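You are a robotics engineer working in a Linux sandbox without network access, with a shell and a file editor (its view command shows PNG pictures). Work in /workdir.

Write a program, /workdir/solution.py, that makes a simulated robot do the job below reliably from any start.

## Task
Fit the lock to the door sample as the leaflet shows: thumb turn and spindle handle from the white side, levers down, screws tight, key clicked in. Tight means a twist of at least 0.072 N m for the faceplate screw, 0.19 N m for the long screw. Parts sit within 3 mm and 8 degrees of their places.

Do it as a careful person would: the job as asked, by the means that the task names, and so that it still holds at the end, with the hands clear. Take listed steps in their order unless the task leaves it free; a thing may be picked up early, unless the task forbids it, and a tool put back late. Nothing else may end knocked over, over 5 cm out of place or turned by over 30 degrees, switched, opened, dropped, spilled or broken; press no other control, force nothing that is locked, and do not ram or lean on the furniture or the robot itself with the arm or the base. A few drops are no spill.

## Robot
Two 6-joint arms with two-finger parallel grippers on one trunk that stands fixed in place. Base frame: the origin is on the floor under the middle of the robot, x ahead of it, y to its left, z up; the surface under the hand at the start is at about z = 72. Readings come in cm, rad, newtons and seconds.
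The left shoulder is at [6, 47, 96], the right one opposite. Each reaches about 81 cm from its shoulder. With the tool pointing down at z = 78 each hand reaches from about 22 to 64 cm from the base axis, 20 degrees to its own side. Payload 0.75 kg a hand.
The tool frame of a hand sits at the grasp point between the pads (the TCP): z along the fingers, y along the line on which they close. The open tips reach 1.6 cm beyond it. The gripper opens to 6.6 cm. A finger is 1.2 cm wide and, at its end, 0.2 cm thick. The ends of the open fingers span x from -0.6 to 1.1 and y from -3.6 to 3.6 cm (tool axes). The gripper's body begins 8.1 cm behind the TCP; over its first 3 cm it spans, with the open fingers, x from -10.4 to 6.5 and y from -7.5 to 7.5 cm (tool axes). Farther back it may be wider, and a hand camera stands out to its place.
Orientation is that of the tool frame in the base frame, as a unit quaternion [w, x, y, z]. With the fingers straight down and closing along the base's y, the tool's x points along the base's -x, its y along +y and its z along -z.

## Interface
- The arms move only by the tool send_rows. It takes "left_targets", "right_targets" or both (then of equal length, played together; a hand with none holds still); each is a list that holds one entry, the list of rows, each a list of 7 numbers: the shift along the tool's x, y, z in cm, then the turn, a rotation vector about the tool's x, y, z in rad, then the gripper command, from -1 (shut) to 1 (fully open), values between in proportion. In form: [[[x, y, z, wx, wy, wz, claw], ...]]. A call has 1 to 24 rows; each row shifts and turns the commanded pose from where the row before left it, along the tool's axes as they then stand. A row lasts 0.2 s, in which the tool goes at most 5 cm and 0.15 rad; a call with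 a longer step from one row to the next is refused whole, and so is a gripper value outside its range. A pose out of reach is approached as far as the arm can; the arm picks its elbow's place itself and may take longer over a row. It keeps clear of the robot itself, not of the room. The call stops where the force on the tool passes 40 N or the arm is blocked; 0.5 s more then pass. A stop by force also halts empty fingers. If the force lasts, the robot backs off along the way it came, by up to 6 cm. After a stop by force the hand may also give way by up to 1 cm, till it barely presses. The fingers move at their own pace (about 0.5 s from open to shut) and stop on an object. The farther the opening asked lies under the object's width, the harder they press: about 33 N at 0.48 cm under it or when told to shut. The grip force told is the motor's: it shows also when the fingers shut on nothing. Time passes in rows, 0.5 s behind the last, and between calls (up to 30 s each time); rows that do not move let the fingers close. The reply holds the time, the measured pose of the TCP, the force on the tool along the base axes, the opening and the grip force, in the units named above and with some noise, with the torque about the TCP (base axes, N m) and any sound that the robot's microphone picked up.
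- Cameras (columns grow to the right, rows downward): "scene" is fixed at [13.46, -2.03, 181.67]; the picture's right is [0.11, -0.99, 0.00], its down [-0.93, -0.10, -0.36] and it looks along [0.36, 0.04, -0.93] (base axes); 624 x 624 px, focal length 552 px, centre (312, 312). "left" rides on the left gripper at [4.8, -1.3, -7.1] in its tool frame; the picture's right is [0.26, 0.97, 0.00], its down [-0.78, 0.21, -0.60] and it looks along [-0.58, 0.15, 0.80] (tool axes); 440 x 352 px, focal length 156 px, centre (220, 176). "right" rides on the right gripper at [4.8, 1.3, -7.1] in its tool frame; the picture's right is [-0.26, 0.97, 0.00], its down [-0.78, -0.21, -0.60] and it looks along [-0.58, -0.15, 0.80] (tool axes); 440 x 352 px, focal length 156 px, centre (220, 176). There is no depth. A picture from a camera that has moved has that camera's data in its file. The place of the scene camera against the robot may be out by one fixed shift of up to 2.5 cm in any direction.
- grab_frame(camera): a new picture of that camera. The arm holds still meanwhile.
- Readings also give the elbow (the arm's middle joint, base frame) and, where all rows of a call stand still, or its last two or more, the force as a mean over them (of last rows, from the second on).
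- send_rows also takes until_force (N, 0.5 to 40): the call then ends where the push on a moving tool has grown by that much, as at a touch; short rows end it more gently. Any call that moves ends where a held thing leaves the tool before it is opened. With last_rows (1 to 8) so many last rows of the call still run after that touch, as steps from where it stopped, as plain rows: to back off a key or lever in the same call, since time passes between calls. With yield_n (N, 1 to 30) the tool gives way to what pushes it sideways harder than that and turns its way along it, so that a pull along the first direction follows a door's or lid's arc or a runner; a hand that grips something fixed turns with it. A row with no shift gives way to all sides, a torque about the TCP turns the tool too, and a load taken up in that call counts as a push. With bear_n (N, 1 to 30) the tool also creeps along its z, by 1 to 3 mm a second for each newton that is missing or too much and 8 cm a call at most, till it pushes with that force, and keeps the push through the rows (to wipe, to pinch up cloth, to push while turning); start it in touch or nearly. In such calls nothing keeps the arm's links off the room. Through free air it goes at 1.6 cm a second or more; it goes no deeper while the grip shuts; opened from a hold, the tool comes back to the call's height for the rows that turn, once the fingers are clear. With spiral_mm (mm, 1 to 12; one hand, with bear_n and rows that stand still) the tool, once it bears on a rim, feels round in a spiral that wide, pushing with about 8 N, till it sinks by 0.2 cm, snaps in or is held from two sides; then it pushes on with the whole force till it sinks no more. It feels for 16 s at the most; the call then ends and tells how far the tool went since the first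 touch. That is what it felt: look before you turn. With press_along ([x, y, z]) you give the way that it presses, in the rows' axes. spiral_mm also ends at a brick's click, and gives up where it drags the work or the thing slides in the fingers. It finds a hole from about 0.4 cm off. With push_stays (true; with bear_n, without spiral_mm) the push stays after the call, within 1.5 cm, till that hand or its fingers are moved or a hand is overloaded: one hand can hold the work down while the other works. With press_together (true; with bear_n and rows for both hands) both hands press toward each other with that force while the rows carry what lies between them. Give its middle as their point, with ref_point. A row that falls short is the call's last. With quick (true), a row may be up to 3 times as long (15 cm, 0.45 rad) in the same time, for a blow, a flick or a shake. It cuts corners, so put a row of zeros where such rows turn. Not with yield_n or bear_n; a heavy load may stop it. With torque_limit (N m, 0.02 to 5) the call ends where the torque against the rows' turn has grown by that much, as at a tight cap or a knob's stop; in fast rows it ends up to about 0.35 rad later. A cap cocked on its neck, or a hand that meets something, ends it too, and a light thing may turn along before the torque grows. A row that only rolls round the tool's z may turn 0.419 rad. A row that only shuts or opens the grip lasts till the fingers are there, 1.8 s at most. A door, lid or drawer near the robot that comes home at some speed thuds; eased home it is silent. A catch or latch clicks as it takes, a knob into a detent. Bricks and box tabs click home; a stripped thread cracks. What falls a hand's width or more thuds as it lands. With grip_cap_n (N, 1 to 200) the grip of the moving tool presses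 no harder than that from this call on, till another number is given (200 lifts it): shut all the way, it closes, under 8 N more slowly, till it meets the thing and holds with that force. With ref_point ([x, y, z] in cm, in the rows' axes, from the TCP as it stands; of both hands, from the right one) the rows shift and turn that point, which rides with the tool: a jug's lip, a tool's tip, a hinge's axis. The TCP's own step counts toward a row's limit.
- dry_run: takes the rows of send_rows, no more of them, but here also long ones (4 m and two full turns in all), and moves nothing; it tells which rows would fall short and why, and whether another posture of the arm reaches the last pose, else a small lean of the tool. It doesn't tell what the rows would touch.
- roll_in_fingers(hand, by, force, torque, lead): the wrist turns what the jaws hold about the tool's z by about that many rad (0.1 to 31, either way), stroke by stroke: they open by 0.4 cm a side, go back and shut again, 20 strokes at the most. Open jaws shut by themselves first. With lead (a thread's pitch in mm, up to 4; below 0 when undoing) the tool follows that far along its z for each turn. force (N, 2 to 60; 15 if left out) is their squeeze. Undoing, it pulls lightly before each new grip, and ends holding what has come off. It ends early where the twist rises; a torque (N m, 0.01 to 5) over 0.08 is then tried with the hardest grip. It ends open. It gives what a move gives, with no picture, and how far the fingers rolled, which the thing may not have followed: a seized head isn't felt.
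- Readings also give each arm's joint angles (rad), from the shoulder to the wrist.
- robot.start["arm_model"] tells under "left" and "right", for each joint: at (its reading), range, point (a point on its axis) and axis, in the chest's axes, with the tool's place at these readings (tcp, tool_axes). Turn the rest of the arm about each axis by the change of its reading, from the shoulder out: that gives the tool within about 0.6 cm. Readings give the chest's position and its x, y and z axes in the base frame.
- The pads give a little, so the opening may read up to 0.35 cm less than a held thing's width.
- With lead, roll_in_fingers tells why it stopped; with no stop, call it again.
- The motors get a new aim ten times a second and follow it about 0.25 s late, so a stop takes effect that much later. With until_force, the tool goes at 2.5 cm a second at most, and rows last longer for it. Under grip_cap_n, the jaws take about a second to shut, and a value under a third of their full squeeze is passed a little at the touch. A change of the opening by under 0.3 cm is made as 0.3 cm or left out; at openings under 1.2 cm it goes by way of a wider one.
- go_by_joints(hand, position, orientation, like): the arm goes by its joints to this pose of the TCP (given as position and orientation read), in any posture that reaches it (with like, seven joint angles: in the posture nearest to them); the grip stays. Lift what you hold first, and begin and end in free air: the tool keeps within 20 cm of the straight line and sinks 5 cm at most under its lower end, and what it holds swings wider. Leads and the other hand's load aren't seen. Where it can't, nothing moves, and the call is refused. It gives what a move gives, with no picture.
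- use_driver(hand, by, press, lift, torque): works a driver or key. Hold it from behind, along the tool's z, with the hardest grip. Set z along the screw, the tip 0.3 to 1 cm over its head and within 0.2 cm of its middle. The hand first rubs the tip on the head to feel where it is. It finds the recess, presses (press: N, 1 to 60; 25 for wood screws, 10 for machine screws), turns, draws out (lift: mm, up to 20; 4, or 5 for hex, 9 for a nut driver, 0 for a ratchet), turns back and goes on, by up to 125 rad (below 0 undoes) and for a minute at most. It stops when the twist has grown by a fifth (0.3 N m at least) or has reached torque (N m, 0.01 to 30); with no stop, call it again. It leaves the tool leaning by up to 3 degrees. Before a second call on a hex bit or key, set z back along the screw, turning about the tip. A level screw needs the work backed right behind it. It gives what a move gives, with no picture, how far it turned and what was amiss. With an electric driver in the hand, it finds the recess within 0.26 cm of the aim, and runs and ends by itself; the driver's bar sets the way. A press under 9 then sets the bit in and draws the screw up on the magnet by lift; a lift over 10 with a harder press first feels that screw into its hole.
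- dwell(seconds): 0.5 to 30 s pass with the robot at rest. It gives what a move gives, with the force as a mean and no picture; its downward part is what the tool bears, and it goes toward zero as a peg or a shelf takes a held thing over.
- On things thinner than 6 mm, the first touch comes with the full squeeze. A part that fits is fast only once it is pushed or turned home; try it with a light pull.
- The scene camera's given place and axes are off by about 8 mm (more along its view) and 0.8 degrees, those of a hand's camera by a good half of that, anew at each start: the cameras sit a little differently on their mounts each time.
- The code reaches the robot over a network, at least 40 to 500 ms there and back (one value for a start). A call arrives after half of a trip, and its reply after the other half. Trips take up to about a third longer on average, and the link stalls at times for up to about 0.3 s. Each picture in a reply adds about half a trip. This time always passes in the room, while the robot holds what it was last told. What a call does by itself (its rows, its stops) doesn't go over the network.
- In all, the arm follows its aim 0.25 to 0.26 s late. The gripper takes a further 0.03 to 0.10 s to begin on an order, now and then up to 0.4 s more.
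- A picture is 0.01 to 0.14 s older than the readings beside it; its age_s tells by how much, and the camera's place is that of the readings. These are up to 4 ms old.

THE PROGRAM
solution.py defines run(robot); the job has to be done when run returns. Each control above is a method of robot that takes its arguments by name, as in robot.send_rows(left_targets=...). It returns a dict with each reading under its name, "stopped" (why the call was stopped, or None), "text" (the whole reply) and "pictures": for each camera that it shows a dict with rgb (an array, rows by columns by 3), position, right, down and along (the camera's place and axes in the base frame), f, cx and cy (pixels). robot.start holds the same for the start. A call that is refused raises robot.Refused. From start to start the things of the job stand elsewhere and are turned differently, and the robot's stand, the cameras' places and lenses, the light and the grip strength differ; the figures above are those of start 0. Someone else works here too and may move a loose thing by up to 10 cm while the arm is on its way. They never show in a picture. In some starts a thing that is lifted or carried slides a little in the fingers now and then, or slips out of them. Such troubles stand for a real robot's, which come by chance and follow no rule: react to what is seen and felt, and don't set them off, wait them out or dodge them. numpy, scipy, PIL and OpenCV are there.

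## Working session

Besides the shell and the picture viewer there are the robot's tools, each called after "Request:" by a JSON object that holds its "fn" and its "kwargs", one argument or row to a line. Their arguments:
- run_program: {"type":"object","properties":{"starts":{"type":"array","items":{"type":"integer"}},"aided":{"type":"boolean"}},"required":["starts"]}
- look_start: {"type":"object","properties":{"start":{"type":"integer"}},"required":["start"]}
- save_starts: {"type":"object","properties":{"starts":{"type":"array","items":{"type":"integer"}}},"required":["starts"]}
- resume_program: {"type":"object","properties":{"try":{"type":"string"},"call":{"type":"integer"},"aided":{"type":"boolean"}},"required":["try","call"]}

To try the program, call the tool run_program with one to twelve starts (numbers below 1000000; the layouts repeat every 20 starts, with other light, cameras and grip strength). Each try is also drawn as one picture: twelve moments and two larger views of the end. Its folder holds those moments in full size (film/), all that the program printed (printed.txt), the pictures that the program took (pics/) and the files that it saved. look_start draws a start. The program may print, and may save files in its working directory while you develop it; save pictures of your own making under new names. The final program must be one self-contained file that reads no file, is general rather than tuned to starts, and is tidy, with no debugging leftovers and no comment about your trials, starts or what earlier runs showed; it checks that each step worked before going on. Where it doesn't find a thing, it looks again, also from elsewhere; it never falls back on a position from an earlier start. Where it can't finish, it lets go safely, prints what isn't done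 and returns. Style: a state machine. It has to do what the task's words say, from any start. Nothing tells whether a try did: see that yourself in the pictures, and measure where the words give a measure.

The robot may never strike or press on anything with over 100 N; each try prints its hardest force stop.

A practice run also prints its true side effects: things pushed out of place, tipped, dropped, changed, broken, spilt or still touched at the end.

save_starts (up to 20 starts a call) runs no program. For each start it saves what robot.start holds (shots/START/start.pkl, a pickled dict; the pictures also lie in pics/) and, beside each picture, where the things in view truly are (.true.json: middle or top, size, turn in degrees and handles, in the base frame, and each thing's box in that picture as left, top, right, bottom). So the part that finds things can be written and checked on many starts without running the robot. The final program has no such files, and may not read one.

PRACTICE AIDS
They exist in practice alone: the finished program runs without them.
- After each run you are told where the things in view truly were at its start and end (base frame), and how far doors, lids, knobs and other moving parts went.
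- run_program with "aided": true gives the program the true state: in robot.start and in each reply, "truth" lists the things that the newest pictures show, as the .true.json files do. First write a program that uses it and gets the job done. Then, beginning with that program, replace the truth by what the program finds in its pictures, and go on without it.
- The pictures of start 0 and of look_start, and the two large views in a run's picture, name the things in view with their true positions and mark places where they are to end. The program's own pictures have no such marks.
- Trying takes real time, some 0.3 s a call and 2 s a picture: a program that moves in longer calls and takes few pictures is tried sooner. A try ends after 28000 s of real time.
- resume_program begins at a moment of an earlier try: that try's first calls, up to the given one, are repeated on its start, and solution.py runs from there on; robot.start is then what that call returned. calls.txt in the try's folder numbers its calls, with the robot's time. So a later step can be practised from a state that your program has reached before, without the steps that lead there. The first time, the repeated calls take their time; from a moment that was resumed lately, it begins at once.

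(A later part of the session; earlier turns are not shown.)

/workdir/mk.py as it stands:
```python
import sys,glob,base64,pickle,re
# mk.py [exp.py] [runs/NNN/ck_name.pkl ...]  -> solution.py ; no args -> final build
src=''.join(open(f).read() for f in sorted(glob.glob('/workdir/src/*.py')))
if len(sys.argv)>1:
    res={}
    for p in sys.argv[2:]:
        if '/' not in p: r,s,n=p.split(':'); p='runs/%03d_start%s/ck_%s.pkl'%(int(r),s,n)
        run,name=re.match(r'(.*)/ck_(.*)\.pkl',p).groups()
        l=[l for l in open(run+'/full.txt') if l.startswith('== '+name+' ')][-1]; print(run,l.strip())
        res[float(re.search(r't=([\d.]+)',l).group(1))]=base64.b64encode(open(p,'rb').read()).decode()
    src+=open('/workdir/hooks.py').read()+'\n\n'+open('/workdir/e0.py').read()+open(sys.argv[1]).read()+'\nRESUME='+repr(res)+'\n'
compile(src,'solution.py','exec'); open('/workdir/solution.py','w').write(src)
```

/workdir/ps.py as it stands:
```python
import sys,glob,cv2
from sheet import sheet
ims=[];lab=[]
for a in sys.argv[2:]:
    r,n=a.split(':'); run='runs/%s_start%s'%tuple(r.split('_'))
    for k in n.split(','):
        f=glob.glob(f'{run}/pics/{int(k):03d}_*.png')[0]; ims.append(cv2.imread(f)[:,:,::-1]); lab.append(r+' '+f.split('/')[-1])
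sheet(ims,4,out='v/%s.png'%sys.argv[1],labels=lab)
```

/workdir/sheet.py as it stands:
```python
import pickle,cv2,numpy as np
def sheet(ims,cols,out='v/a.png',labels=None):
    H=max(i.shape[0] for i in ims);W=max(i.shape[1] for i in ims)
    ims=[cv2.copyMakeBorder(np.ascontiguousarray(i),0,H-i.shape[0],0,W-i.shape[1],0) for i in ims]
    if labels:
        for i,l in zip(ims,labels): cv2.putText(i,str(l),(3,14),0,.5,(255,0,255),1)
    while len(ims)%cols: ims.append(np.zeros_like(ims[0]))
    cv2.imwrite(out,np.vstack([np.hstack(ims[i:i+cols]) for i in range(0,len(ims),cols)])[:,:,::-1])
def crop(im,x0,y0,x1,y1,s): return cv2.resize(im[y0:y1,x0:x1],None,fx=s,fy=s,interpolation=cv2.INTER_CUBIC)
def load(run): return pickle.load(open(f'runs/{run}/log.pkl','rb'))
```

Request:
{"fn": "run_program", "kwargs": {
  "starts": [622,634,635,636,637,638,639]
}}

```text
start 622: the program ran to its end; ended at 1475 s after 685 calls; force stops 0; side effects: none; picture: runs/156_start622/film.png
truly, at the start (base frame, cm): mortise lock middle [48.0, 20.5, 77.5], turned -108.0 degrees; lock cylinder middle [66.7, 45.1, 74.5], turned -172.0 degrees; spindle handle middle [46.3, 42.5, 72.9], turned 5.0 degrees; socket handle middle [40.4, -14.0, 72.9], turned -10.0 degrees; door key middle [64.3, -18.7, 74.4], turned -83.0 degrees; faceplate screw middle [41.8, -29.1, 76.8], turned -82.0 degrees; faceplate screw middle [42.4, -33.1, 76.8], turned -82.0 degrees; long screw middle [43.0, -37.0, 75.4], turned -82.0 degrees; lock holder middle [48.0, 20.5, 74.0], turned -108.0 degrees; electric cross screwdriver middle [57.9, -33.7, 87.9], turned -68.0 degrees; screw stand middle [42.4, -33.1, 74.2], turned -82.0 degrees; way bar (green end pushed in: it drives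 in; red: o middle [57.5, -33.9, 82.8], slid to 0.5 (shut -0.5, open 0.5); door sample middle [57.0, 5.0, 81.2], turned -90.0 degrees; tool block middle [58.0, -33.6, 75.5], turned -68.0 degrees; key rest middle [64.3, -18.9, 73.0], turned -83.0 degrees
truly, at the end (base frame, cm): mortise lock middle [47.9, 20.5, 77.5], turned -108.0 degrees; lock cylinder middle [66.7, 45.1, 74.5], turned -172.0 degrees; spindle handle middle [16.0, 14.3, 5.3], turned 136.0 degrees; socket handle middle [40.4, -14.0, 72.9], turned -10.0 degrees; door key middle [64.3, -18.7, 74.4], turned -83.0 degrees; faceplate screw middle [42.4, -33.1, 76.8], turned -82.0 degrees; long screw middle [43.0, -37.0, 75.4], turned -82.0 degrees; electric cross screwdriver middle [57.9, -33.7, 87.9], turned -68.0 degrees; screw stand middle [42.4, -33.1, 74.2], turned -82.0 degrees; tool block middle [58.0, -33.6, 75.5], turned -68.0 degrees; lock holder middle [48.0, 20.5, 74.0], turned -108.0 degrees
truly, parts that move: way bar (green end pushed in: it drives in; red: o slides from -5 (shut) to 5 (open) mm: 5 at the start, 5 to 5 on the way, 5 at the end; electric cross screwdriver shaft turns from 0 (shut) to 360 (open) degrees: -0 at the start, -0 to -0 on the way, -0 at the end
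drops ('spindle', 'HIGH spindle', 'socket')
c78 dropped spindle [44.4 46.9 79.4]
c78 Could not put the lock into its mortise: injected
 found [45.1 46.9 73. ] 0.00
 low -0.03 [ 1. -0. -0.]
 regained
c205 dropped HIGH spindle [43.4 14.8 94. ]
c205 Could not set the near faceplate screw: injected
c325 Could not set the near faceplate screw: the spindle handle is nowhere to be seen
c437 Could not set the near faceplate screw: the spindle handle is nowhere to be seen
 found [68.3  0.8 74.1] 1.11
 low 1.03 [-1.    0.03  0.01]
c551 Could not set the near faceplate screw: the hands find no way to take the spindle handle
c671 Could not set the near faceplate screw: the spindle handle is nowhere to be seen
c685 Not done: set the near faceplate screw

start 634: the program ran to its end; ended at 664 s after 322 calls; force stops 0; side effects: none; picture: runs/156_start634/film.png
truly, at the start (base frame, cm): mortise lock middle [55.6, 22.2, 77.5], turned -115.0 degrees; lock cylinder middle [61.2, 42.2, 74.5], turned -165.0 degrees; spindle handle middle [46.6, 36.2, 72.9], turned 0.0 degrees; socket handle middle [48.8, -11.3, 72.9], turned -32.0 degrees; door key middle [66.3, -13.1, 74.4], turned -54.0 degrees; faceplate screw middle [39.8, -28.0, 76.8], turned -63.0 degrees; faceplate screw middle [41.6, -31.6, 76.8], turned -63.0 degrees; long screw middle [43.4, -35.2, 75.4], turned -63.0 degrees; door sample middle [57.0, 5.0, 81.2], turned -90.0 degrees; lock holder middle [55.6, 22.2, 74.0], turned -115.0 degrees; electric cross screwdriver middle [57.0, -30.8, 87.9], turned -126.0 degrees; screw stand middle [41.6, -31.6, 74.2], turned -63.0 degrees; way bar (green end pushed in: it drives in; red: o middle [56.6, -30.6, 82.8], slid to 0.5 (shut -0.5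, open 0.5)
truly, at the end (base frame, cm): mortise lock middle [55.6, 22.2, 77.5], turned -115.0 degrees; lock cylinder middle [61.2, 42.2, 74.5], turned -165.0 degrees; spindle handle middle [40.0, 39.8, 72.9], turned -161.0 degrees; socket handle middle [48.8, -11.3, 72.9], turned -32.0 degrees; door key middle [66.3, -13.1, 74.4], turned -54.0 degrees; faceplate screw middle [39.8, -28.0, 76.8], turned -63.0 degrees; faceplate screw middle [41.6, -31.6, 76.8], turned -63.0 degrees; long screw middle [43.4, -35.2, 75.4], turned -63.0 degrees; electric cross screwdriver middle [57.0, -30.8, 87.9], turned -126.0 degrees; way bar (green end pushed in: it drives in; red: o middle [56.6, -30.6, 82.8], slid to 0.5 (shut -0.5, open 0.5); screw stand middle [41.6, -31.6, 74.2], turned -63.0 degrees; tool block middle [57.1, -30.9, 75.5], turned -126.0 degrees; lock holder middle [55.6, 22.2, 74.0], turned -115.0 degrees; cylinder rest middle [61.4, 41.2, 73.0], turned -98.0 degrees
truly, parts that move: way bar (green end pushed in: it drives in; red: o slides from -5 (shut) to 5 (open) mm: 5 at the start, 5 to 5 on the way, 5 at the end; electric cross screwdriver shaft turns from 0 (shut) to 360 (open) degrees: -0 at the start, -0 to -0 on the way, -0 at the end
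drops ('spindle', 'HIGH spindle', 'socket')
c80 dropped spindle [45.4 40.5 79.3]
c80 Could not put the lock into its mortise: injected
 found [45.5 39.  73. ] 0.00
 low -0.01 [ 1.   -0.01 -0.  ]
 regained
c209 dropped HIGH spindle [46.7 17.1 94.3]
c209 Could not set the near faceplate screw: injected
 found [46.9 17.1 72.8] -0.08
 low -0.15 [ 1.   -0.01 -0.01]
 regained
c322 The lock is fitted.

start 635: the program ran to its end; ended at 638 s after 325 calls; force stops 0; side effects: none; picture: runs/156_start635/film.png
truly, at the start (base frame, cm): mortise lock middle [57.5, 22.2, 77.5], turned -64.0 degrees; lock cylinder middle [51.3, 47.1, 74.5], turned 170.0 degrees; spindle handle middle [37.3, 38.0, 72.9], turned -14.0 degrees; socket handle middle [46.4, -10.5, 72.9], turned -10.0 degrees; door key middle [63.3, -15.0, 74.4], turned -129.0 degrees; faceplate screw middle [48.4, -31.7, 76.8], turned -118.0 degrees; faceplate screw middle [46.5, -35.2, 76.8], turned -118.0 degrees; long screw middle [44.7, -38.8, 75.4], turned -118.0 degrees; electric cross screwdriver middle [59.8, -27.3, 87.9], turned -119.0 degrees; door sample middle [52.0, 5.0, 81.2], turned -90.0 degrees; way bar (green end pushed in: it drives in; red: o middle [59.4, -27.0, 82.8], slid to 0.5 (shut -0.5, open 0.5); screw stand middle [46.5, -35.2, 74.2], turned -118.0 degrees; electric cross screwdriver shaft middle [59.9, -27.3, 77.5], turned to -0.0 degrees (shut 0.0, open 360.0); tool block middle [59.9, -27.3, 75.5], turned -119.0 degrees; key rest middle [63.2, -15.1, 73.0], turned -129.0 degrees; lock holder middle [57.5, 22.2, 74.0], turned -64.0 degrees
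truly, at the end (base frame, cm): mortise lock middle [57.5, 22.2, 77.5], turned -64.0 degrees; lock cylinder middle [51.3, 47.1, 74.5], turned 170.0 degrees; spindle handle middle [37.3, 38.0, 72.9], turned -14.0 degrees; socket handle middle [49.5, -16.1, 73.0], turned 94.0 degrees; faceplate screw middle [48.4, -31.7, 76.8], turned -118.0 degrees; faceplate screw middle [46.5, -35.2, 76.8], turned -118.0 degrees; long screw middle [44.7, -38.8, 75.4], turned -118.0 degrees; electric cross screwdriver middle [59.8, -27.3, 87.9], turned -119.0 degrees; screw stand middle [46.5, -35.2, 74.2], turned -118.0 degrees; way bar (green end pushed in: it drives in; red: o middle [59.4, -27.0, 82.8], slid to 0.5 (shut -0.5, open 0.5); cylinder rest middle [51.1, 46.0, 73.0], turned -123.0 degrees; electric cross screwdriver shaft middle [59.9, -27.3, 77.5], turned to -0.0 degrees (shut 0.0, open 360.0); tool block middle [59.9, -27.3, 75.5], turned -119.0 degrees
truly, parts that move: way bar (green end pushed in: it drives in; red: o slides from -5 (shut) to 5 (open) mm: 5 at the start, 5 to 5 on the way, 5 at the end; electric cross screwdriver shaft turns from 0 (shut) to 360 (open) degrees: -0 at the start, -0 to -0 on the way, -0 at the end
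drops ('HIGH socket', 'socket', 'spindle')
c80 dropped HIGH socket [45.4 -5.5 94. ]
c80 Could not put the lock into its mortise: injected
 found [ 44.6 -10.7  73. ] 0.00
 low -0.08 [-1.   -0.02 -0.02]
 regained
c212 dropped socket [ 44.8 -17.7  79.3]
c212 Could not set the near faceplate screw: injected
 found [ 44.2 -17.   73. ] 0.00
 low -0.06 [-1.   -0.01 -0.01]
 regained
c325 The lock is fitted.

start 636: the program ran to its end; ended at 690 s after 323 calls; force stops 0; side effects: none; picture: runs/156_start636/film.png
truly, at the start (base frame, cm): mortise lock middle [53.9, 23.6, 77.5], turned -98.0 degrees; lock cylinder middle [70.4, 36.3, 74.5], turned -141.0 degrees; spindle handle middle [52.6, 41.7, 72.9], turned 29.0 degrees; socket handle middle [50.1, -8.9, 72.9], turned 9.0 degrees; door key middle [60.5, -19.6, 74.4], turned -74.0 degrees; faceplate screw middle [44.1, -23.1, 76.8], turned -54.0 degrees; faceplate screw middle [46.5, -26.3, 76.8], turned -54.0 degrees; long screw middle [48.8, -29.5, 75.4], turned -54.0 degrees; screw stand middle [46.5, -26.3, 74.2], turned -54.0 degrees; lock holder middle [53.9, 23.6, 74.0], turned -98.0 degrees; electric cross screwdriver middle [61.8, -34.7, 87.9], turned -59.0 degrees; key rest middle [60.6, -19.7, 73.0], turned -74.0 degrees; door sample middle [62.0, 5.0, 81.2], turned -90.0 degrees; way bar (green end pushed in: it drives in; red: o middle [61.4, -34.9, 82.8], slid to 0.5 (shut -0.5, open 0.5); electric cross screwdriver shaft middle [61.8, -34.6, 77.5], turned to -0.0 degrees (shut 0.0, open 360.0); tool block middle [61.9, -34.6, 75.5], turned -59.0 degrees
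truly, at the end (base frame, cm): mortise lock middle [53.9, 23.6, 77.5], turned -98.0 degrees; lock cylinder middle [70.4, 36.3, 74.5], turned -141.0 degrees; spindle handle middle [50.5, 32.3, 72.9], turned -20.0 degrees; socket handle middle [46.9, -34.0, 73.0], turned -24.0 degrees; electric cross screwdriver middle [61.8, -34.7, 87.9], turned -59.0 degrees; screw stand middle [46.5, -26.3, 74.2], turned -54.0 degrees; lock holder middle [53.9, 23.6, 74.0], turned -98.0 degrees; tool block middle [61.9, -34.6, 75.5], turned -59.0 degrees
truly, parts that move: way bar (green end pushed in: it drives in; red: o slides from -5 (shut) to 5 (open) mm: 5 at the start, 5 to 5 on the way, 5 at the end; electric cross screwdriver shaft turns from 0 (shut) to 360 (open) degrees: -0 at the start, -0 to -0 on the way, -0 at the end
drops ('socket', 'spindle', 'HIGH socket')
c80 dropped socket [ 49.8 -10.2  79.1]
c80 Could not put the lock into its mortise: injected
 found [49.8 -9.9 73. ] 0.00
 low -0.22 [-1.   -0.05 -0.03]
 regained
c213 dropped spindle [49.9 44.6 79. ]
c213 Could not set the near faceplate screw: injected
 found [50.2 45.  73. ] 0.00
 low -0.08 [ 1.   -0.02 -0.02]
 regained
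c323 The lock is fitted.

start 637: the program ran to its end; ended at 623 s after 322 calls; force stops 0; side effects: none; picture: runs/156_start637/film.png
truly, at the start (base frame, cm): mortise lock middle [44.8, 21.7, 77.5], turned -91.0 degrees; lock cylinder middle [57.5, 41.0, 74.5], turned 175.0 degrees; spindle handle middle [44.7, 38.0, 72.9], turned -1.0 degrees; socket handle middle [49.8, -15.3, 72.9], turned 10.0 degrees; door key middle [66.3, -15.8, 74.4], turned -84.0 degrees; faceplate screw middle [47.4, -28.7, 76.8], turned -70.0 degrees; door sample middle [57.0, 0.0, 81.2], turned -90.0 degrees; screw stand middle [48.8, -32.5, 74.2], turned -70.0 degrees; lock holder middle [44.8, 21.7, 74.0], turned -91.0 degrees; key rest middle [66.3, -16.0, 73.0], turned -84.0 degrees; electric cross screwdriver middle [69.9, -32.9, 87.9], turned -70.0 degrees
truly, at the end (base frame, cm): mortise lock middle [44.8, 21.7, 77.5], turned -92.0 degrees; lock cylinder middle [57.5, 41.0, 74.5], turned 175.0 degrees; spindle handle middle [50.1, 39.0, 72.9], turned 75.0 degrees; socket handle middle [49.8, -15.3, 72.9], turned 10.0 degrees; door key middle [66.3, -15.8, 74.4], turned -84.0 degrees; screw stand middle [48.8, -32.5, 74.2], turned -70.0 degrees; lock holder middle [44.8, 21.8, 74.0], turned -92.0 degrees; electric cross screwdriver middle [69.9, -32.9, 87.9], turned -70.0 degrees; cylinder rest middle [57.5, 39.9, 73.0], turned -118.0 degrees; way bar (green end pushed in: it drives in; red: o middle [69.5, -33.0, 82.8], slid to 0.5 (shut -0.5, open 0.5)
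truly, parts that move: way bar (green end pushed in: it drives in; red: o slides from -5 (shut) to 5 (open) mm: 5 at the start, 5 to 5 on the way, 5 at the end; electric cross screwdriver shaft turns from 0 (shut) to 360 (open) degrees: -0 at the start, -0 to -0 on the way, -0 at the end
drops ('spindle', 'HIGH spindle', 'socket')
c80 dropped spindle [42.6 42.6 79.4]
c80 Could not put the lock into its mortise: injected
 found [43.  42.8 73. ] -0.00
 low 0.04 [ 1.  0. -0.]
 regained
c210 dropped HIGH spindle [46.  10.1 93.6]
c210 Could not set the near faceplate screw: injected
 found [43.3  9.8 75. ] 0.25
 low 1.35 [ 1.   -0.1  -0.01]
 regained
c322 The lock is fitted.

start 638: the program ran to its end; ended at 878 s after 396 calls; force stops 0; side effects: none; picture: runs/156_start638/film.png
truly, at the start (base frame, cm): mortise lock middle [53.5, 9.0, 77.5], turned -85.0 degrees; lock cylinder middle [55.5, 34.9, 74.5], turned -165.0 degrees; spindle handle middle [41.2, 26.5, 72.9], turned 11.0 degrees; socket handle middle [44.7, -22.6, 72.9], turned 20.0 degrees; door key middle [58.0, -18.4, 74.4], turned -99.0 degrees; faceplate screw middle [46.1, -31.9, 76.8], turned -103.0 degrees; faceplate screw middle [45.2, -35.8, 76.8], turned -103.0 degrees; long screw middle [44.3, -39.7, 75.4], turned -103.0 degrees; lock holder middle [53.5, 9.0, 74.0], turned -85.0 degrees; door sample middle [57.0, -5.0, 81.2], turned -90.0 degrees; screw stand middle [45.2, -35.8, 74.2], turned -103.0 degrees; electric cross screwdriver middle [60.6, -37.3, 87.9], turned -97.0 degrees; key rest middle [58.0, -18.5, 73.0], turned -99.0 degrees; cylinder rest middle [55.8, 33.9, 73.0], turned -98.0 degrees; way bar (green end pushed in: it drives in; red: o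 middle [60.2, -37.3, 82.8], slid to 0.5 (shut -0.5, open 0.5)
truly, at the end (base frame, cm): mortise lock middle [53.5, 9.0, 77.5], turned -85.0 degrees; lock cylinder middle [55.5, 34.9, 74.5], turned -165.0 degrees; spindle handle middle [41.2, 26.5, 72.9], turned 11.0 degrees; socket handle middle [50.2, -23.1, 72.9], turned -48.0 degrees; door key middle [58.0, -18.4, 74.4], turned -99.0 degrees; faceplate screw middle [46.1, -31.9, 76.8], turned -103.0 degrees; faceplate screw middle [45.2, -35.8, 76.8], turned -103.0 degrees; long screw middle [44.3, -39.7, 75.4], turned -103.0 degrees; electric cross screwdriver middle [60.6, -37.3, 87.9], turned -97.0 degrees; screw stand middle [45.2, -35.8, 74.2], turned -103.0 degrees; way bar (green end pushed in: it drives in; red: o middle [60.2, -37.3, 82.8], slid to 0.5 (shut -0.5, open 0.5); cylinder rest middle [55.8, 33.9, 73.0], turned -98.0 degrees; tool block middle [60.7, -37.3, 75.5], turned -97.0 degrees
truly, parts that move: way bar (green end pushed in: it drives in; red: o slides from -5 (shut) to 5 (open) mm: 5 at the start, 5 to 5 on the way, 5 at the end; electric cross screwdriver shaft turns from 0 (shut) to 360 (open) degrees: -0 at the start, -0 to -0 on the way, -0 at the end
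drops ('HIGH socket', 'socket', 'spindle')
c79 dropped HIGH socket [ 43.5 -14.3  94.2]
c79 Could not put the lock into its mortise: injected
 found [ 44.5 -10.   73.8] 0.30
 low 0.33 [-0.94  0.32  0.11]
 regained
c205 Could not set the near faceplate screw: stopped in row 6 (right hand): the held thing left the tool; the commanded pose is now the
 found [ 38.4 -23.   73. ] 0.00
 low -0.03 [-1.   -0.02 -0.  ]
c286 dropped socket [ 38.5 -22.9  79.4]
c286 Could not set the near faceplate screw: injected
 found [ 38.3 -22.3  73. ] 0.00
 low -0.05 [-1.   -0.02 -0.01]
 regained
c396 The lock is fitted.

start 639: the program ran to its end; ended at 742 s after 328 calls; force stops 0; side effects: none; picture: runs/156_start639/film.png
truly, at the start (base frame, cm): mortise lock middle [58.2, 24.6, 77.5], turned -121.0 degrees; lock cylinder middle [60.5, 45.1, 74.5], turned -123.0 degrees; spindle handle middle [46.4, 43.5, 72.9], turned 21.0 degrees; socket handle middle [42.2, -17.9, 72.9], turned 17.0 degrees; door key middle [53.0, -16.1, 74.4], turned -60.0 degrees; faceplate screw middle [45.6, -29.1, 76.8], turned -105.0 degrees; faceplate screw middle [44.6, -33.0, 76.8], turned -105.0 degrees; long screw middle [43.5, -36.9, 75.4], turned -105.0 degrees; key rest middle [53.1, -16.2, 73.0], turned -60.0 degrees; electric cross screwdriver middle [58.1, -32.7, 87.9], turned -56.0 degrees; screw stand middle [44.6, -33.0, 74.2], turned -105.0 degrees; door sample middle [57.0, 5.0, 81.2], turned -90.0 degrees; way bar (green end pushed in: it drives in; red: o middle [57.7, -33.0, 82.8], slid to 0.5 (shut -0.5, open 0.5); lock holder middle [58.2, 24.6, 74.0], turned -121.0 degrees; electric cross screwdriver shaft middle [58.2, -32.7, 77.5], turned to -0.0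 degrees (shut 0.0, open 360.0); tool block middle [58.2, -32.6, 75.5], turned -56.0 degrees
truly, at the end (base frame, cm): mortise lock middle [58.2, 24.6, 77.5], turned -121.0 degrees; lock cylinder middle [60.5, 45.1, 74.5], turned -123.0 degrees; spindle handle middle [41.6, 34.6, 72.9], turned -56.0 degrees; socket handle middle [47.4, -18.1, 73.0], turned -43.0 degrees; door key middle [53.0, -16.1, 74.4], turned -60.0 degrees; faceplate screw middle [45.6, -29.1, 76.8], turned -105.0 degrees; faceplate screw middle [44.6, -33.0, 76.8], turned -105.0 degrees; long screw middle [43.5, -36.9, 75.4], turned -105.0 degrees; electric cross screwdriver middle [58.1, -32.7, 87.9], turned -56.0 degrees; way bar (green end pushed in: it drives in; red: o middle [57.7, -33.0, 82.8], slid to 0.5 (shut -0.5, open 0.5); screw stand middle [44.6, -33.0, 74.2], turned -105.0 degrees; electric cross screwdriver shaft middle [58.2, -32.7, 77.5], turned to -0.0 degrees (shut 0.0, open 360.0); tool block middle [58.2, -32.6, 75.5], turned -56.0 degrees
truly, parts that move: way bar (green end pushed in: it drives in; red: o slides from -5 (shut) to 5 (open) mm: 5 at the start, 5 to 5 on the way, 5 at the end; electric cross screwdriver shaft turns from 0 (shut) to 360 (open) degrees: -0 at the start, -0 to -0 on the way, -0 at the end
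drops ('socket', 'spindle', 'HIGH socket')
c84 dropped socket [ 42.5 -19.2  78.9]
c84 Could not put the lock into its mortise: injected
 found [ 42.7 -19.2  73. ] 0.00
 low -0.26 [-1.   -0.07 -0.04]
 regained
c214 dropped spindle [44.4 47.  79.4]
c214 Could not set the near faceplate screw: injected
 found [45.2 46.9 73. ] 0.00
 low -0.05 [ 1.   -0.01 -0.  ]
 regained
c328 The lock is fitted.
```

```bash
cd /workdir && python3 mk.py && python3 t_u.py; awk 'length>120' solution.py | wc -l; wc -l solution.py; rm -rf old/src_157; cp -r src old/src_157; cp solution.py old/final_157.py; diff old/final_152.py solution.py; grep -n -i "trial\|earlier run\|debug\|todo\|practice\|truth" solution.py; head -20 solution.py
```

```text
def run
arg moved self
arg moved shape
arg moved self
arg own_effect self
arg stir self
arg bear self
0
2911 solution.py
822a823,828
> def sunk(shape, where):
>     """How deep a shape would clearly reach into the bench at a pose."""
>     balls = shape.balls(where)
>     return max(BENCH - 0.1 - (balls[:, 2] - balls[:, 3]).min(), 0)
> 
> 
826d831
<     RANGE = 15      # a shape can be told from so many times its size away
828,831c833,836
<     VIEWS = 1                                   # how many pictures must show a place
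<     TRIES = 6                                   # how many leads are checked by their edges
<     RISE, TILT = 0.05, 1                        # how far a shape may be off its stance
<     FREEDOM = np.array([1, 1, 0, 0, 0, 1])      # the ways in which its edges may move it
---
>     RANGE = 15              # a shape can be told from so many times its size away
>     VIEWS = 1               # how many pictures must show a place
>     TRIES = 6               # how many leads are checked by their edges
>     RISE, TILT = 0.05, 1    # how far a shape may be off its stance
902a908,911
>     def moved(self, shape, where, step):
>         """The edges may move a shape only along the bench."""
>         return nudged(where, step * (1, 1, 0, 0, 0, 1))
> 
916c925
<                 best, found = merit * fit.support ** 2, nudged(where, step * self.FREEDOM)
---
>                 best, found = merit * fit.support ** 2, self.moved(shape, where, step)
923c932
<     VIEWS, TRIES, RISE, TILT, FREEDOM = 2, 12, 0.15, 3, np.ones(6)
---
>     VIEWS, TRIES, RISE, TILT = 2, 12, 0.15, 3
943a953,956
>     def moved(self, shape, where, step):
>         """The edges may also raise and tilt a shape, unless that puts it into the bench."""
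>         return super().moved(shape, where, step) if sunk(shape, nudged(where, step)) else nudged(where, step)
> 
2268c2281
<         places = [shifted(part.pose, lift * Z), part.pose]
---
>         places = [shifted(part.pose, (height + sunk(part.shape, part.pose)) * Z) for height in (lift, 0)]
"""Fits a mortise lock to a door sample with two arms.

The hand cameras fit edge models of the things, from which one Kalman filter learns both where the
things are and how far the arms' readings are off. A state machine, at the end of the file, goes
through the steps of the leaflet; each step checks its result, and trouble leads to a new attempt.
"""
import re
from contextlib import contextmanager, suppress
from enum import Enum
from functools import cached_property

import cv2
import numpy as np
from scipy.sparse.csgraph import dijkstra
from scipy.spatial.distance import cdist
from scipy.spatial.transform import Rotation
from scipy.special import erfcx

# ----------------------------------------------------------------------------
# Geometry. Lengths are in cm, poses are 4 x 4 matrices.
```

Request:
{"fn": "run_program", "kwargs": {
  "starts": [714,715,716,717,718,719,722]
}}

```text
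start 714: the program ran to its end; ended at 1642 s after 947 calls; force stops 0; side effects: none; picture: runs/157_start714/film.png
truly, at the start (base frame, cm): mortise lock middle [55.6, 22.2, 77.5], turned -115.0 degrees; lock cylinder middle [61.2, 42.2, 74.5], turned -165.0 degrees; spindle handle middle [46.6, 36.2, 72.9], turned 0.0 degrees; socket handle middle [48.8, -11.3, 72.9], turned -32.0 degrees; door key middle [66.3, -13.1, 74.4], turned -54.0 degrees; faceplate screw middle [41.6, -31.6, 76.8], turned -63.0 degrees; long screw middle [43.4, -35.2, 75.4], turned -63.0 degrees; lock holder middle [55.6, 22.2, 74.0], turned -115.0 degrees; door sample middle [57.0, 5.0, 81.2], turned -90.0 degrees; electric cross screwdriver middle [57.0, -30.8, 87.9], turned -126.0 degrees; screw stand middle [41.6, -31.6, 74.2], turned -63.0 degrees; way bar (green end pushed in: it drives in; red: o middle [56.6, -30.6, 82.8], slid to 0.5 (shut -0.5, open 0.5)
truly, at the end (base frame, cm): mortise lock middle [55.0, 5.4, 87.7], turned -90.0 degrees; lock cylinder middle [51.0, 7.1, 85.4], turned -92.0 degrees; spindle handle middle [58.5, 7.4, 80.5], turned 88.0 degrees; socket handle middle [58.5, -0.3, 80.5], turned 2.0 degrees; door key middle [51.5, 2.1, 85.5], turned -167.0 degrees; faceplate screw middle [44.9, 5.3, 89.7], turned -112.0 degrees; faceplate screw middle [65.1, 5.4, 89.7], turned 92.0 degrees; long screw middle [49.8, 5.4, 88.0], turned 161.0 degrees; electric cross screwdriver middle [57.1, -30.9, 87.9], turned -128.0 degrees; screw stand middle [41.5, -31.6, 74.2], turned -64.0 degrees; tool block middle [57.2, -30.9, 75.5], turned -126.0 degrees; lock holder middle [55.6, 22.1, 74.0], turned -115.0 degrees; cylinder rest middle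 [61.4, 41.2, 73.0], turned -98.0 degrees
truly, parts that move: way bar (green end pushed in: it drives in; red: o slides from -5 (shut) to 5 (open) mm: 5 at the start, 5 to 5 on the way, 5 at the end; electric cross screwdriver shaft turns from 0 (shut) to 360 (open) degrees: -0 at the start, -10737.2 to -0 on the way, -10737.1 at the end
Could not set the far faceplate screw: the far screw does not go in
Could not set the far faceplate screw: the hands find no way to turn the far screw round
The lock is fitted.

start 715: the program ran to its end; ended at 1242 s after 706 calls; force stops 0; side effects: none; picture: runs/157_start715/film.png
truly, at the start (base frame, cm): mortise lock middle [57.5, 22.2, 77.5], turned -64.0 degrees; lock cylinder middle [51.3, 47.1, 74.5], turned 170.0 degrees; spindle handle middle [37.3, 38.0, 72.9], turned -14.0 degrees; socket handle middle [46.4, -10.5, 72.9], turned -10.0 degrees; door key middle [63.3, -15.0, 74.4], turned -129.0 degrees; long screw middle [44.7, -38.8, 75.4], turned -118.0 degrees; door sample middle [52.0, 5.0, 81.2], turned -90.0 degrees; electric cross screwdriver middle [59.8, -27.3, 87.9], turned -119.0 degrees; way bar (green end pushed in: it drives in; red: o middle [59.4, -27.0, 82.8], slid to 0.5 (shut -0.5, open 0.5)
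truly, at the end (base frame, cm): mortise lock middle [49.8, 5.0, 87.7], turned -91.0 degrees; lock cylinder middle [45.8, 6.7, 85.4], turned -93.0 degrees; spindle handle middle [53.3, 6.9, 80.5], turned -98.0 degrees; socket handle middle [53.1, -0.8, 80.5], turned -5.0 degrees; door key middle [46.2, 1.7, 85.5], turned -23.0 degrees; faceplate screw middle [39.6, 5.1, 89.7], turned 146.0 degrees; faceplate screw middle [59.8, 4.9, 89.7], turned -140.0 degrees; long screw middle [44.6, 5.0, 88.0], turned -91.0 degrees; electric cross screwdriver middle [59.7, -27.0, 87.9], turned -120.0 degrees; screw stand middle [46.6, -35.2, 74.2], turned -118.0 degrees; way bar (green end pushed in: it drives in; red: o middle [59.4, -26.9, 82.8], slid to 0.5 (shut -0.5, open 0.5); cylinder rest middle [51.1, 46.0, 73.0], turned -123.0 degrees; tool block middle [59.9, -27.3, 75.5], turned -120.0 degrees
truly, parts that move: way bar (green end pushed in: it drives in; red: o slides from -5 (shut) to 5 (open) mm: 5 at the start, 5 to 5 on the way, 5 at the end; electric cross screwdriver shaft turns from 0 (shut) to 360 (open) degrees: -0 at the start, -6913.3 to -0 on the way, -6913.3 at the end
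The lock is fitted.

start 716: the program ran to its end; ended at 1666 s after 873 calls; force stops 0; side effects: none; picture: runs/157_start716/film.png
truly, at the start (base frame, cm): mortise lock middle [53.9, 23.6, 77.5], turned -98.0 degrees; lock cylinder middle [70.4, 36.3, 74.5], turned -141.0 degrees; spindle handle middle [52.6, 41.7, 72.9], turned 29.0 degrees; socket handle middle [50.1, -8.9, 72.9], turned 9.0 degrees; door key middle [60.5, -19.6, 74.4], turned -74.0 degrees; faceplate screw middle [44.1, -23.1, 76.8], turned -54.0 degrees; faceplate screw middle [46.5, -26.3, 76.8], turned -54.0 degrees; long screw middle [48.8, -29.5, 75.4], turned -54.0 degrees; screw stand middle [46.5, -26.3, 74.2], turned -54.0 degrees; lock holder middle [53.9, 23.6, 74.0], turned -98.0 degrees; electric cross screwdriver middle [61.8, -34.7, 87.9], turned -59.0 degrees; key rest middle [60.6, -19.7, 73.0], turned -74.0 degrees; door sample middle [62.0, 5.0, 81.2], turned -90.0 degrees; way bar (green end pushed in: it drives in; red: o middle [61.4, -34.9, 82.8], slid to 0.5 (shut -0.5, open 0.5); tool block middle [61.9, -34.6, 75.5], turned -59.0 degrees
truly, at the end (base frame, cm): mortise lock middle [60.0, 5.0, 87.7], turned -92.0 degrees; lock cylinder middle [56.0, 6.7, 85.4], turned -94.0 degrees; spindle handle middle [63.5, 6.7, 80.5], turned 95.0 degrees; socket handle middle [63.2, -0.9, 80.5], turned 0.0 degrees; door key middle [56.2, 1.7, 85.5], turned -169.0 degrees; faceplate screw middle [49.9, 5.3, 89.7], turned -96.0 degrees; faceplate screw middle [70.1, 4.6, 89.7], turned 165.0 degrees; long screw middle [54.8, 5.1, 88.0], turned -70.0 degrees; electric cross screwdriver middle [61.8, -34.7, 87.9], turned -60.0 degrees;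 screw stand middle [46.4, -26.3, 74.2], turned -53.0 degrees; lock holder middle [53.9, 23.5, 74.0], turned -98.0 degrees; tool block middle [61.9, -34.4, 75.5], turned -59.0 degrees
truly, parts that move: way bar (green end pushed in: it drives in; red: o slides from -5 (shut) to 5 (open) mm: 5 at the start, 5 to 5 on the way, 5 at the end; electric cross screwdriver shaft turns from 0 (shut) to 360 (open) degrees: -0 at the start, -6947 to -0 on the way, -6947 at the end
The lock is fitted.

start 717: the program ran to its end; ended at 1464 s after 787 calls; force stops 0; side effects: none; picture: runs/157_start717/film.png
truly, at the start (base frame, cm): mortise lock middle [44.8, 21.7, 77.5], turned -91.0 degrees; lock cylinder middle [57.5, 41.0, 74.5], turned 175.0 degrees; spindle handle middle [44.7, 38.0, 72.9], turned -1.0 degrees; socket handle middle [49.8, -15.3, 72.9], turned 10.0 degrees; door key middle [66.3, -15.8, 74.4], turned -84.0 degrees; faceplate screw middle [47.4, -28.7, 76.8], turned -70.0 degrees; faceplate screw middle [48.8, -32.5, 76.8], turned -70.0 degrees; long screw middle [50.2, -36.2, 75.4], turned -70.0 degrees; lock holder middle [44.8, 21.7, 74.0], turned -91.0 degrees; door sample middle [57.0, 0.0, 81.2], turned -90.0 degrees; screw stand middle [48.8, -32.5, 74.2], turned -70.0 degrees; cylinder rest middle [57.5, 39.9, 73.0], turned -118.0 degrees; electric cross screwdriver middle [69.9, -32.9, 87.9], turned -70.0 degrees; key rest middle [66.3, -16.0, 73.0], turned -84.0 degrees; leaflet middle [75.4, 36.0, 85.3], turned -93.0 degrees
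truly, at the end (base frame, cm): mortise lock middle [54.8, -0.4, 87.7], turned -91.0 degrees; lock cylinder middle [50.8, 1.3, 85.4], turned -93.0 degrees; spindle handle middle [58.3, 1.5, 80.5], turned -91.0 degrees; socket handle middle [58.1, -6.2, 80.6], turned -29.0 degrees; door key middle [51.2, -3.6, 85.5], turned -167.0 degrees; faceplate screw middle [44.6, -0.2, 89.7], turned 141.0 degrees; faceplate screw middle [64.8, -0.5, 89.7], turned -74.0 degrees; long screw middle [49.6, -0.3, 88.0], turned -98.0 degrees; screw stand middle [48.8, -32.5, 74.2], turned -70.0 degrees; lock holder middle [44.8, 21.7, 74.0], turned -91.0 degrees; cylinder rest middle [57.5, 39.9, 73.0], turned -118.0 degrees; electric cross screwdriver middle [70.0, -32.9, 87.9], turned -62.0 degrees; way bar (green end pushed in: it drives in; red: o middle [69.7, -33.1, 82.8], slid to 0.5 (shut -0.5, open 0.5)
truly, parts that move: way bar (green end pushed in: it drives in; red: o slides from -5 (shut) to 5 (open) mm: 5 at the start, 5 to 5 on the way, 5 at the end; electric cross screwdriver shaft turns from 0 (shut) to 360 (open) degrees: -0 at the start, -6943.5 to -0 on the way, -6943.5 at the end
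The lock is fitted.

start 718: the program ran to its end; ended at 1453 s after 793 calls; force stops 0; side effects: none; picture: runs/157_start718/film.png
truly, at the start (base frame, cm): mortise lock middle [53.5, 9.0, 77.5], turned -85.0 degrees; lock cylinder middle [55.5, 34.9, 74.5], turned -165.0 degrees; spindle handle middle [41.2, 26.5, 72.9], turned 11.0 degrees; socket handle middle [44.7, -22.6, 72.9], turned 20.0 degrees; door key middle [58.0, -18.4, 74.4], turned -99.0 degrees; faceplate screw middle [46.1, -31.9, 76.8], turned -103.0 degrees; faceplate screw middle [45.2, -35.8, 76.8], turned -103.0 degrees; long screw middle [44.3, -39.7, 75.4], turned -103.0 degrees; electric cross screwdriver middle [60.6, -37.3, 87.9], turned -97.0 degrees; screw stand middle [45.2, -35.8, 74.2], turned -103.0 degrees; door sample middle [57.0, -5.0, 81.2], turned -90.0 degrees; way bar (green end pushed in: it drives in; red: o middle [60.2, -37.3, 82.8], slid to 0.5 (shut -0.5, open 0.5); key rest middle [58.0, -18.5, 73.0], turned -99.0 degrees; tool block middle [60.7, -37.3, 75.5], turned -97.0 degrees; lock holder middle [53.5, 9.0, 74.0], turned -85.0 degrees
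truly, at the end (base frame, cm): mortise lock middle [55.1, -5.1, 87.7], turned -89.0 degrees; lock cylinder middle [51.0, -3.5, 85.4], turned -91.0 degrees; spindle handle middle [58.5, -3.1, 80.5], turned -74.0 degrees; socket handle middle [58.6, -10.8, 80.5], turned 174.0 degrees; door key middle [51.6, -8.3, 85.5], turned -169.0 degrees; faceplate screw middle [44.9, -5.2, 89.7], turned 130.0 degrees; faceplate screw middle [65.1, -5.0, 89.7], turned 147.0 degrees; long screw middle [49.9, -5.1, 88.0], turned 169.0 degrees; electric cross screwdriver middle [60.4, -37.3, 87.9], turned -98.0 degrees; screw stand middle [45.2, -35.8, 74.2], turned -103.0 degrees; way bar (green end pushed in: it drives in; red: o middle [60.1, -37.3, 82.8], slid to 0.5 (shut -0.5, open 0.5); cylinder rest middle [55.8, 33.9, 73.0], turned -98.0 degrees; tool block middle [60.7, -37.4, 75.5], turned -98.0 degrees
truly, parts that move: way bar (green end pushed in: it drives in; red: o slides from -5 (shut) to 5 (open) mm: 5 at the start, 5 to 5 on the way, 5 at the end; electric cross screwdriver shaft turns from 0 (shut) to 360 (open) degrees: -0 at the start, -6777.8 to -0 on the way, -6777.8 at the end
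The lock is fitted.

start 719: the program ran to its end; ended at 1713 s after 810 calls; force stops 0; side effects: none; picture: runs/157_start719/film.png
truly, at the start (base frame, cm): mortise lock middle [58.2, 24.6, 77.5], turned -121.0 degrees; lock cylinder middle [60.5, 45.1, 74.5], turned -123.0 degrees; spindle handle middle [46.4, 43.5, 72.9], turned 21.0 degrees; socket handle middle [42.2, -17.9, 72.9], turned 17.0 degrees; door key middle [53.0, -16.1, 74.4], turned -60.0 degrees; faceplate screw middle [45.6, -29.1, 76.8], turned -105.0 degrees; faceplate screw middle [44.6, -33.0, 76.8], turned -105.0 degrees; long screw middle [43.5, -36.9, 75.4], turned -105.0 degrees; electric cross screwdriver middle [58.1, -32.7, 87.9], turned -56.0 degrees; key rest middle [53.1, -16.2, 73.0], turned -60.0 degrees; screw stand middle [44.6, -33.0, 74.2], turned -105.0 degrees; door sample middle [57.0, 5.0, 81.2], turned -90.0 degrees; way bar (green end pushed in: it drives in; red: o middle [57.7, -33.0, 82.8], slid to 0.5 (shut -0.5, open 0.5); lock holder middle [58.2, 24.6, 74.0], turned -121.0 degrees; tool block middle [58.2, -32.6, 75.5], turned -56.0 degrees
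truly, at the end (base frame, cm): mortise lock middle [55.0, 5.1, 87.7], turned -90.0 degrees; lock cylinder middle [51.0, 6.7, 85.4], turned -92.0 degrees; spindle handle middle [58.4, 7.1, 80.5], turned -91.0 degrees; socket handle middle [58.5, -0.6, 80.5], turned 2.0 degrees; door key middle [51.6, 1.9, 85.5], turned -165.0 degrees; faceplate screw middle [44.9, 5.1, 89.7], turned 150.0 degrees; faceplate screw middle [65.1, 5.2, 89.7], turned 105.0 degrees; long screw middle [49.8, 5.1, 88.0], turned -107.0 degrees; electric cross screwdriver middle [58.3, -32.7, 87.9], turned -56.0 degrees; way bar (green end pushed in: it drives in; red: o middle [58.0, -32.9, 82.8], slid to 0.5 (shut -0.5, open 0.5); screw stand middle [44.6, -33.0, 74.2], turned -105.0 degrees; tool block middle [58.4, -32.4, 75.5], turned -56.0 degrees; lock holder middle [58.2, 24.6, 74.0], turned -121.0 degrees; cylinder rest middle [61.4, 44.5, 73.0], turned -56.0 degrees
truly, parts that move: way bar (green end pushed in: it drives in; red: o slides from -5 (shut) to 5 (open) mm: 5 at the start, 5 to 5 on the way, 5 at the end; electric cross screwdriver shaft turns from 0 (shut) to 360 (open) degrees: -0 at the start, -6784.4 to -0 on the way, -6784.4 at the end
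The lock is fitted.

start 722: the program ran to its end; ended at 1685 s after 879 calls; force stops 0; side effects: none; picture: runs/157_start722/film.png
truly, at the start (base frame, cm): mortise lock middle [48.0, 20.5, 77.5], turned -108.0 degrees; lock cylinder middle [66.7, 45.1, 74.5], turned -172.0 degrees; spindle handle middle [46.3, 42.5, 72.9], turned 5.0 degrees; socket handle middle [40.4, -14.0, 72.9], turned -10.0 degrees; door key middle [64.3, -18.7, 74.4], turned -83.0 degrees; faceplate screw middle [41.8, -29.1, 76.8], turned -82.0 degrees; faceplate screw middle [42.4, -33.1, 76.8], turned -82.0 degrees; long screw middle [43.0, -37.0, 75.4], turned -82.0 degrees; electric cross screwdriver middle [57.9, -33.7, 87.9], turned -68.0 degrees; screw stand middle [42.4, -33.1, 74.2], turned -82.0 degrees; lock holder middle [48.0, 20.5, 74.0], turned -108.0 degrees; door sample middle [57.0, 5.0, 81.2], turned -90.0 degrees; way bar (green end pushed in: it drives in; red: o middle [57.5, -33.9, 82.8], slid to 0.5 (shut -0.5, open 0.5); tool block middle [58.0, -33.6, 75.5], turned -68.0 degrees; key rest middle [64.3, -18.9, 73.0], turned -83.0 degrees
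truly, at the end (base frame, cm): mortise lock middle [55.2, 5.0, 87.7], turned -92.0 degrees; lock cylinder middle [51.2, 6.8, 85.4], turned -94.0 degrees; spindle handle middle [58.7, 6.8, 80.5], turned 84.0 degrees; socket handle middle [58.4, -0.9, 80.5], turned -1.0 degrees; door key middle [51.6, 1.9, 85.5], turned -152.0 degrees; faceplate screw middle [45.0, 5.3, 89.7], turned -134.0 degrees; long screw middle [50.0, 5.2, 88.0], turned -173.0 degrees; electric cross screwdriver middle [58.0, -33.4, 87.9], turned -60.0 degrees; way bar (green end pushed in: it drives in; red: o middle [57.6, -33.8, 82.8], slid to 0.5 (shut -0.5, open 0.5); screw stand middle [42.5, -33.1, 74.2], turned -82.0 degrees; tool block middle [58.1, -33.6, 75.5], turned -68.0 degrees; lock holder middle [48.0, 20.5, 74.0], turned -108.0 degrees
truly, parts that move: way bar (green end pushed in: it drives in; red: o slides from -5 (shut) to 5 (open) mm: 5 at the start, 5 to 5 on the way, 5 at the end; electric cross screwdriver shaft turns from 0 (shut) to 360 (open) degrees: -0 at the start, -6847.1 to -0 on the way, -6847 at the end
The lock is fitted.
```

```bash
cd /workdir; A=""; for s in 714 715 716 717 718 719 722; do L=$(ls runs/157_start$s/pics/*.png | xargs -n1 basename | sort -n | tail -2 | cut -d_ -f1 | tr '\n' ',' | sed 's/,$//'); A="$A 157_$s:$L"; done; python3 ps.py b $A; ls runs/157_start714/pics/*.png | xargs -n1 basename | sort -n | sed -n 55,150p | tr '\n' ' ' | sed 's/.png//g; s/_left/l/g; s/_right/r/g'
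```

```text
228l 230r 236r 238r 243r 250r 251l 253r 254l 261r 262l 268r 269l 276r 277l 283r 284l 290r 291l 298r 299l 305r 306l 313r 314l 320r 321l 327r 328l 335r 336l 351r 352l 355l 371l 374r 379r 381r 383r 385r 387r 392r 393r 397r 399r 407r 412r 413l 416r 417l 426r 427l 429r 434r 436r 441r 449l 450r 452l 453r 458l 459r 467l 468r 470l 471r 491l 492r 494l 495r 516r 517l 519r 520l 525r 526l 533r 534r 536r 550r 552l 558l 561l 568l 574l 575r 577l 578r 595l 596r 601l 602r 605r 610r 612r 616r 
```

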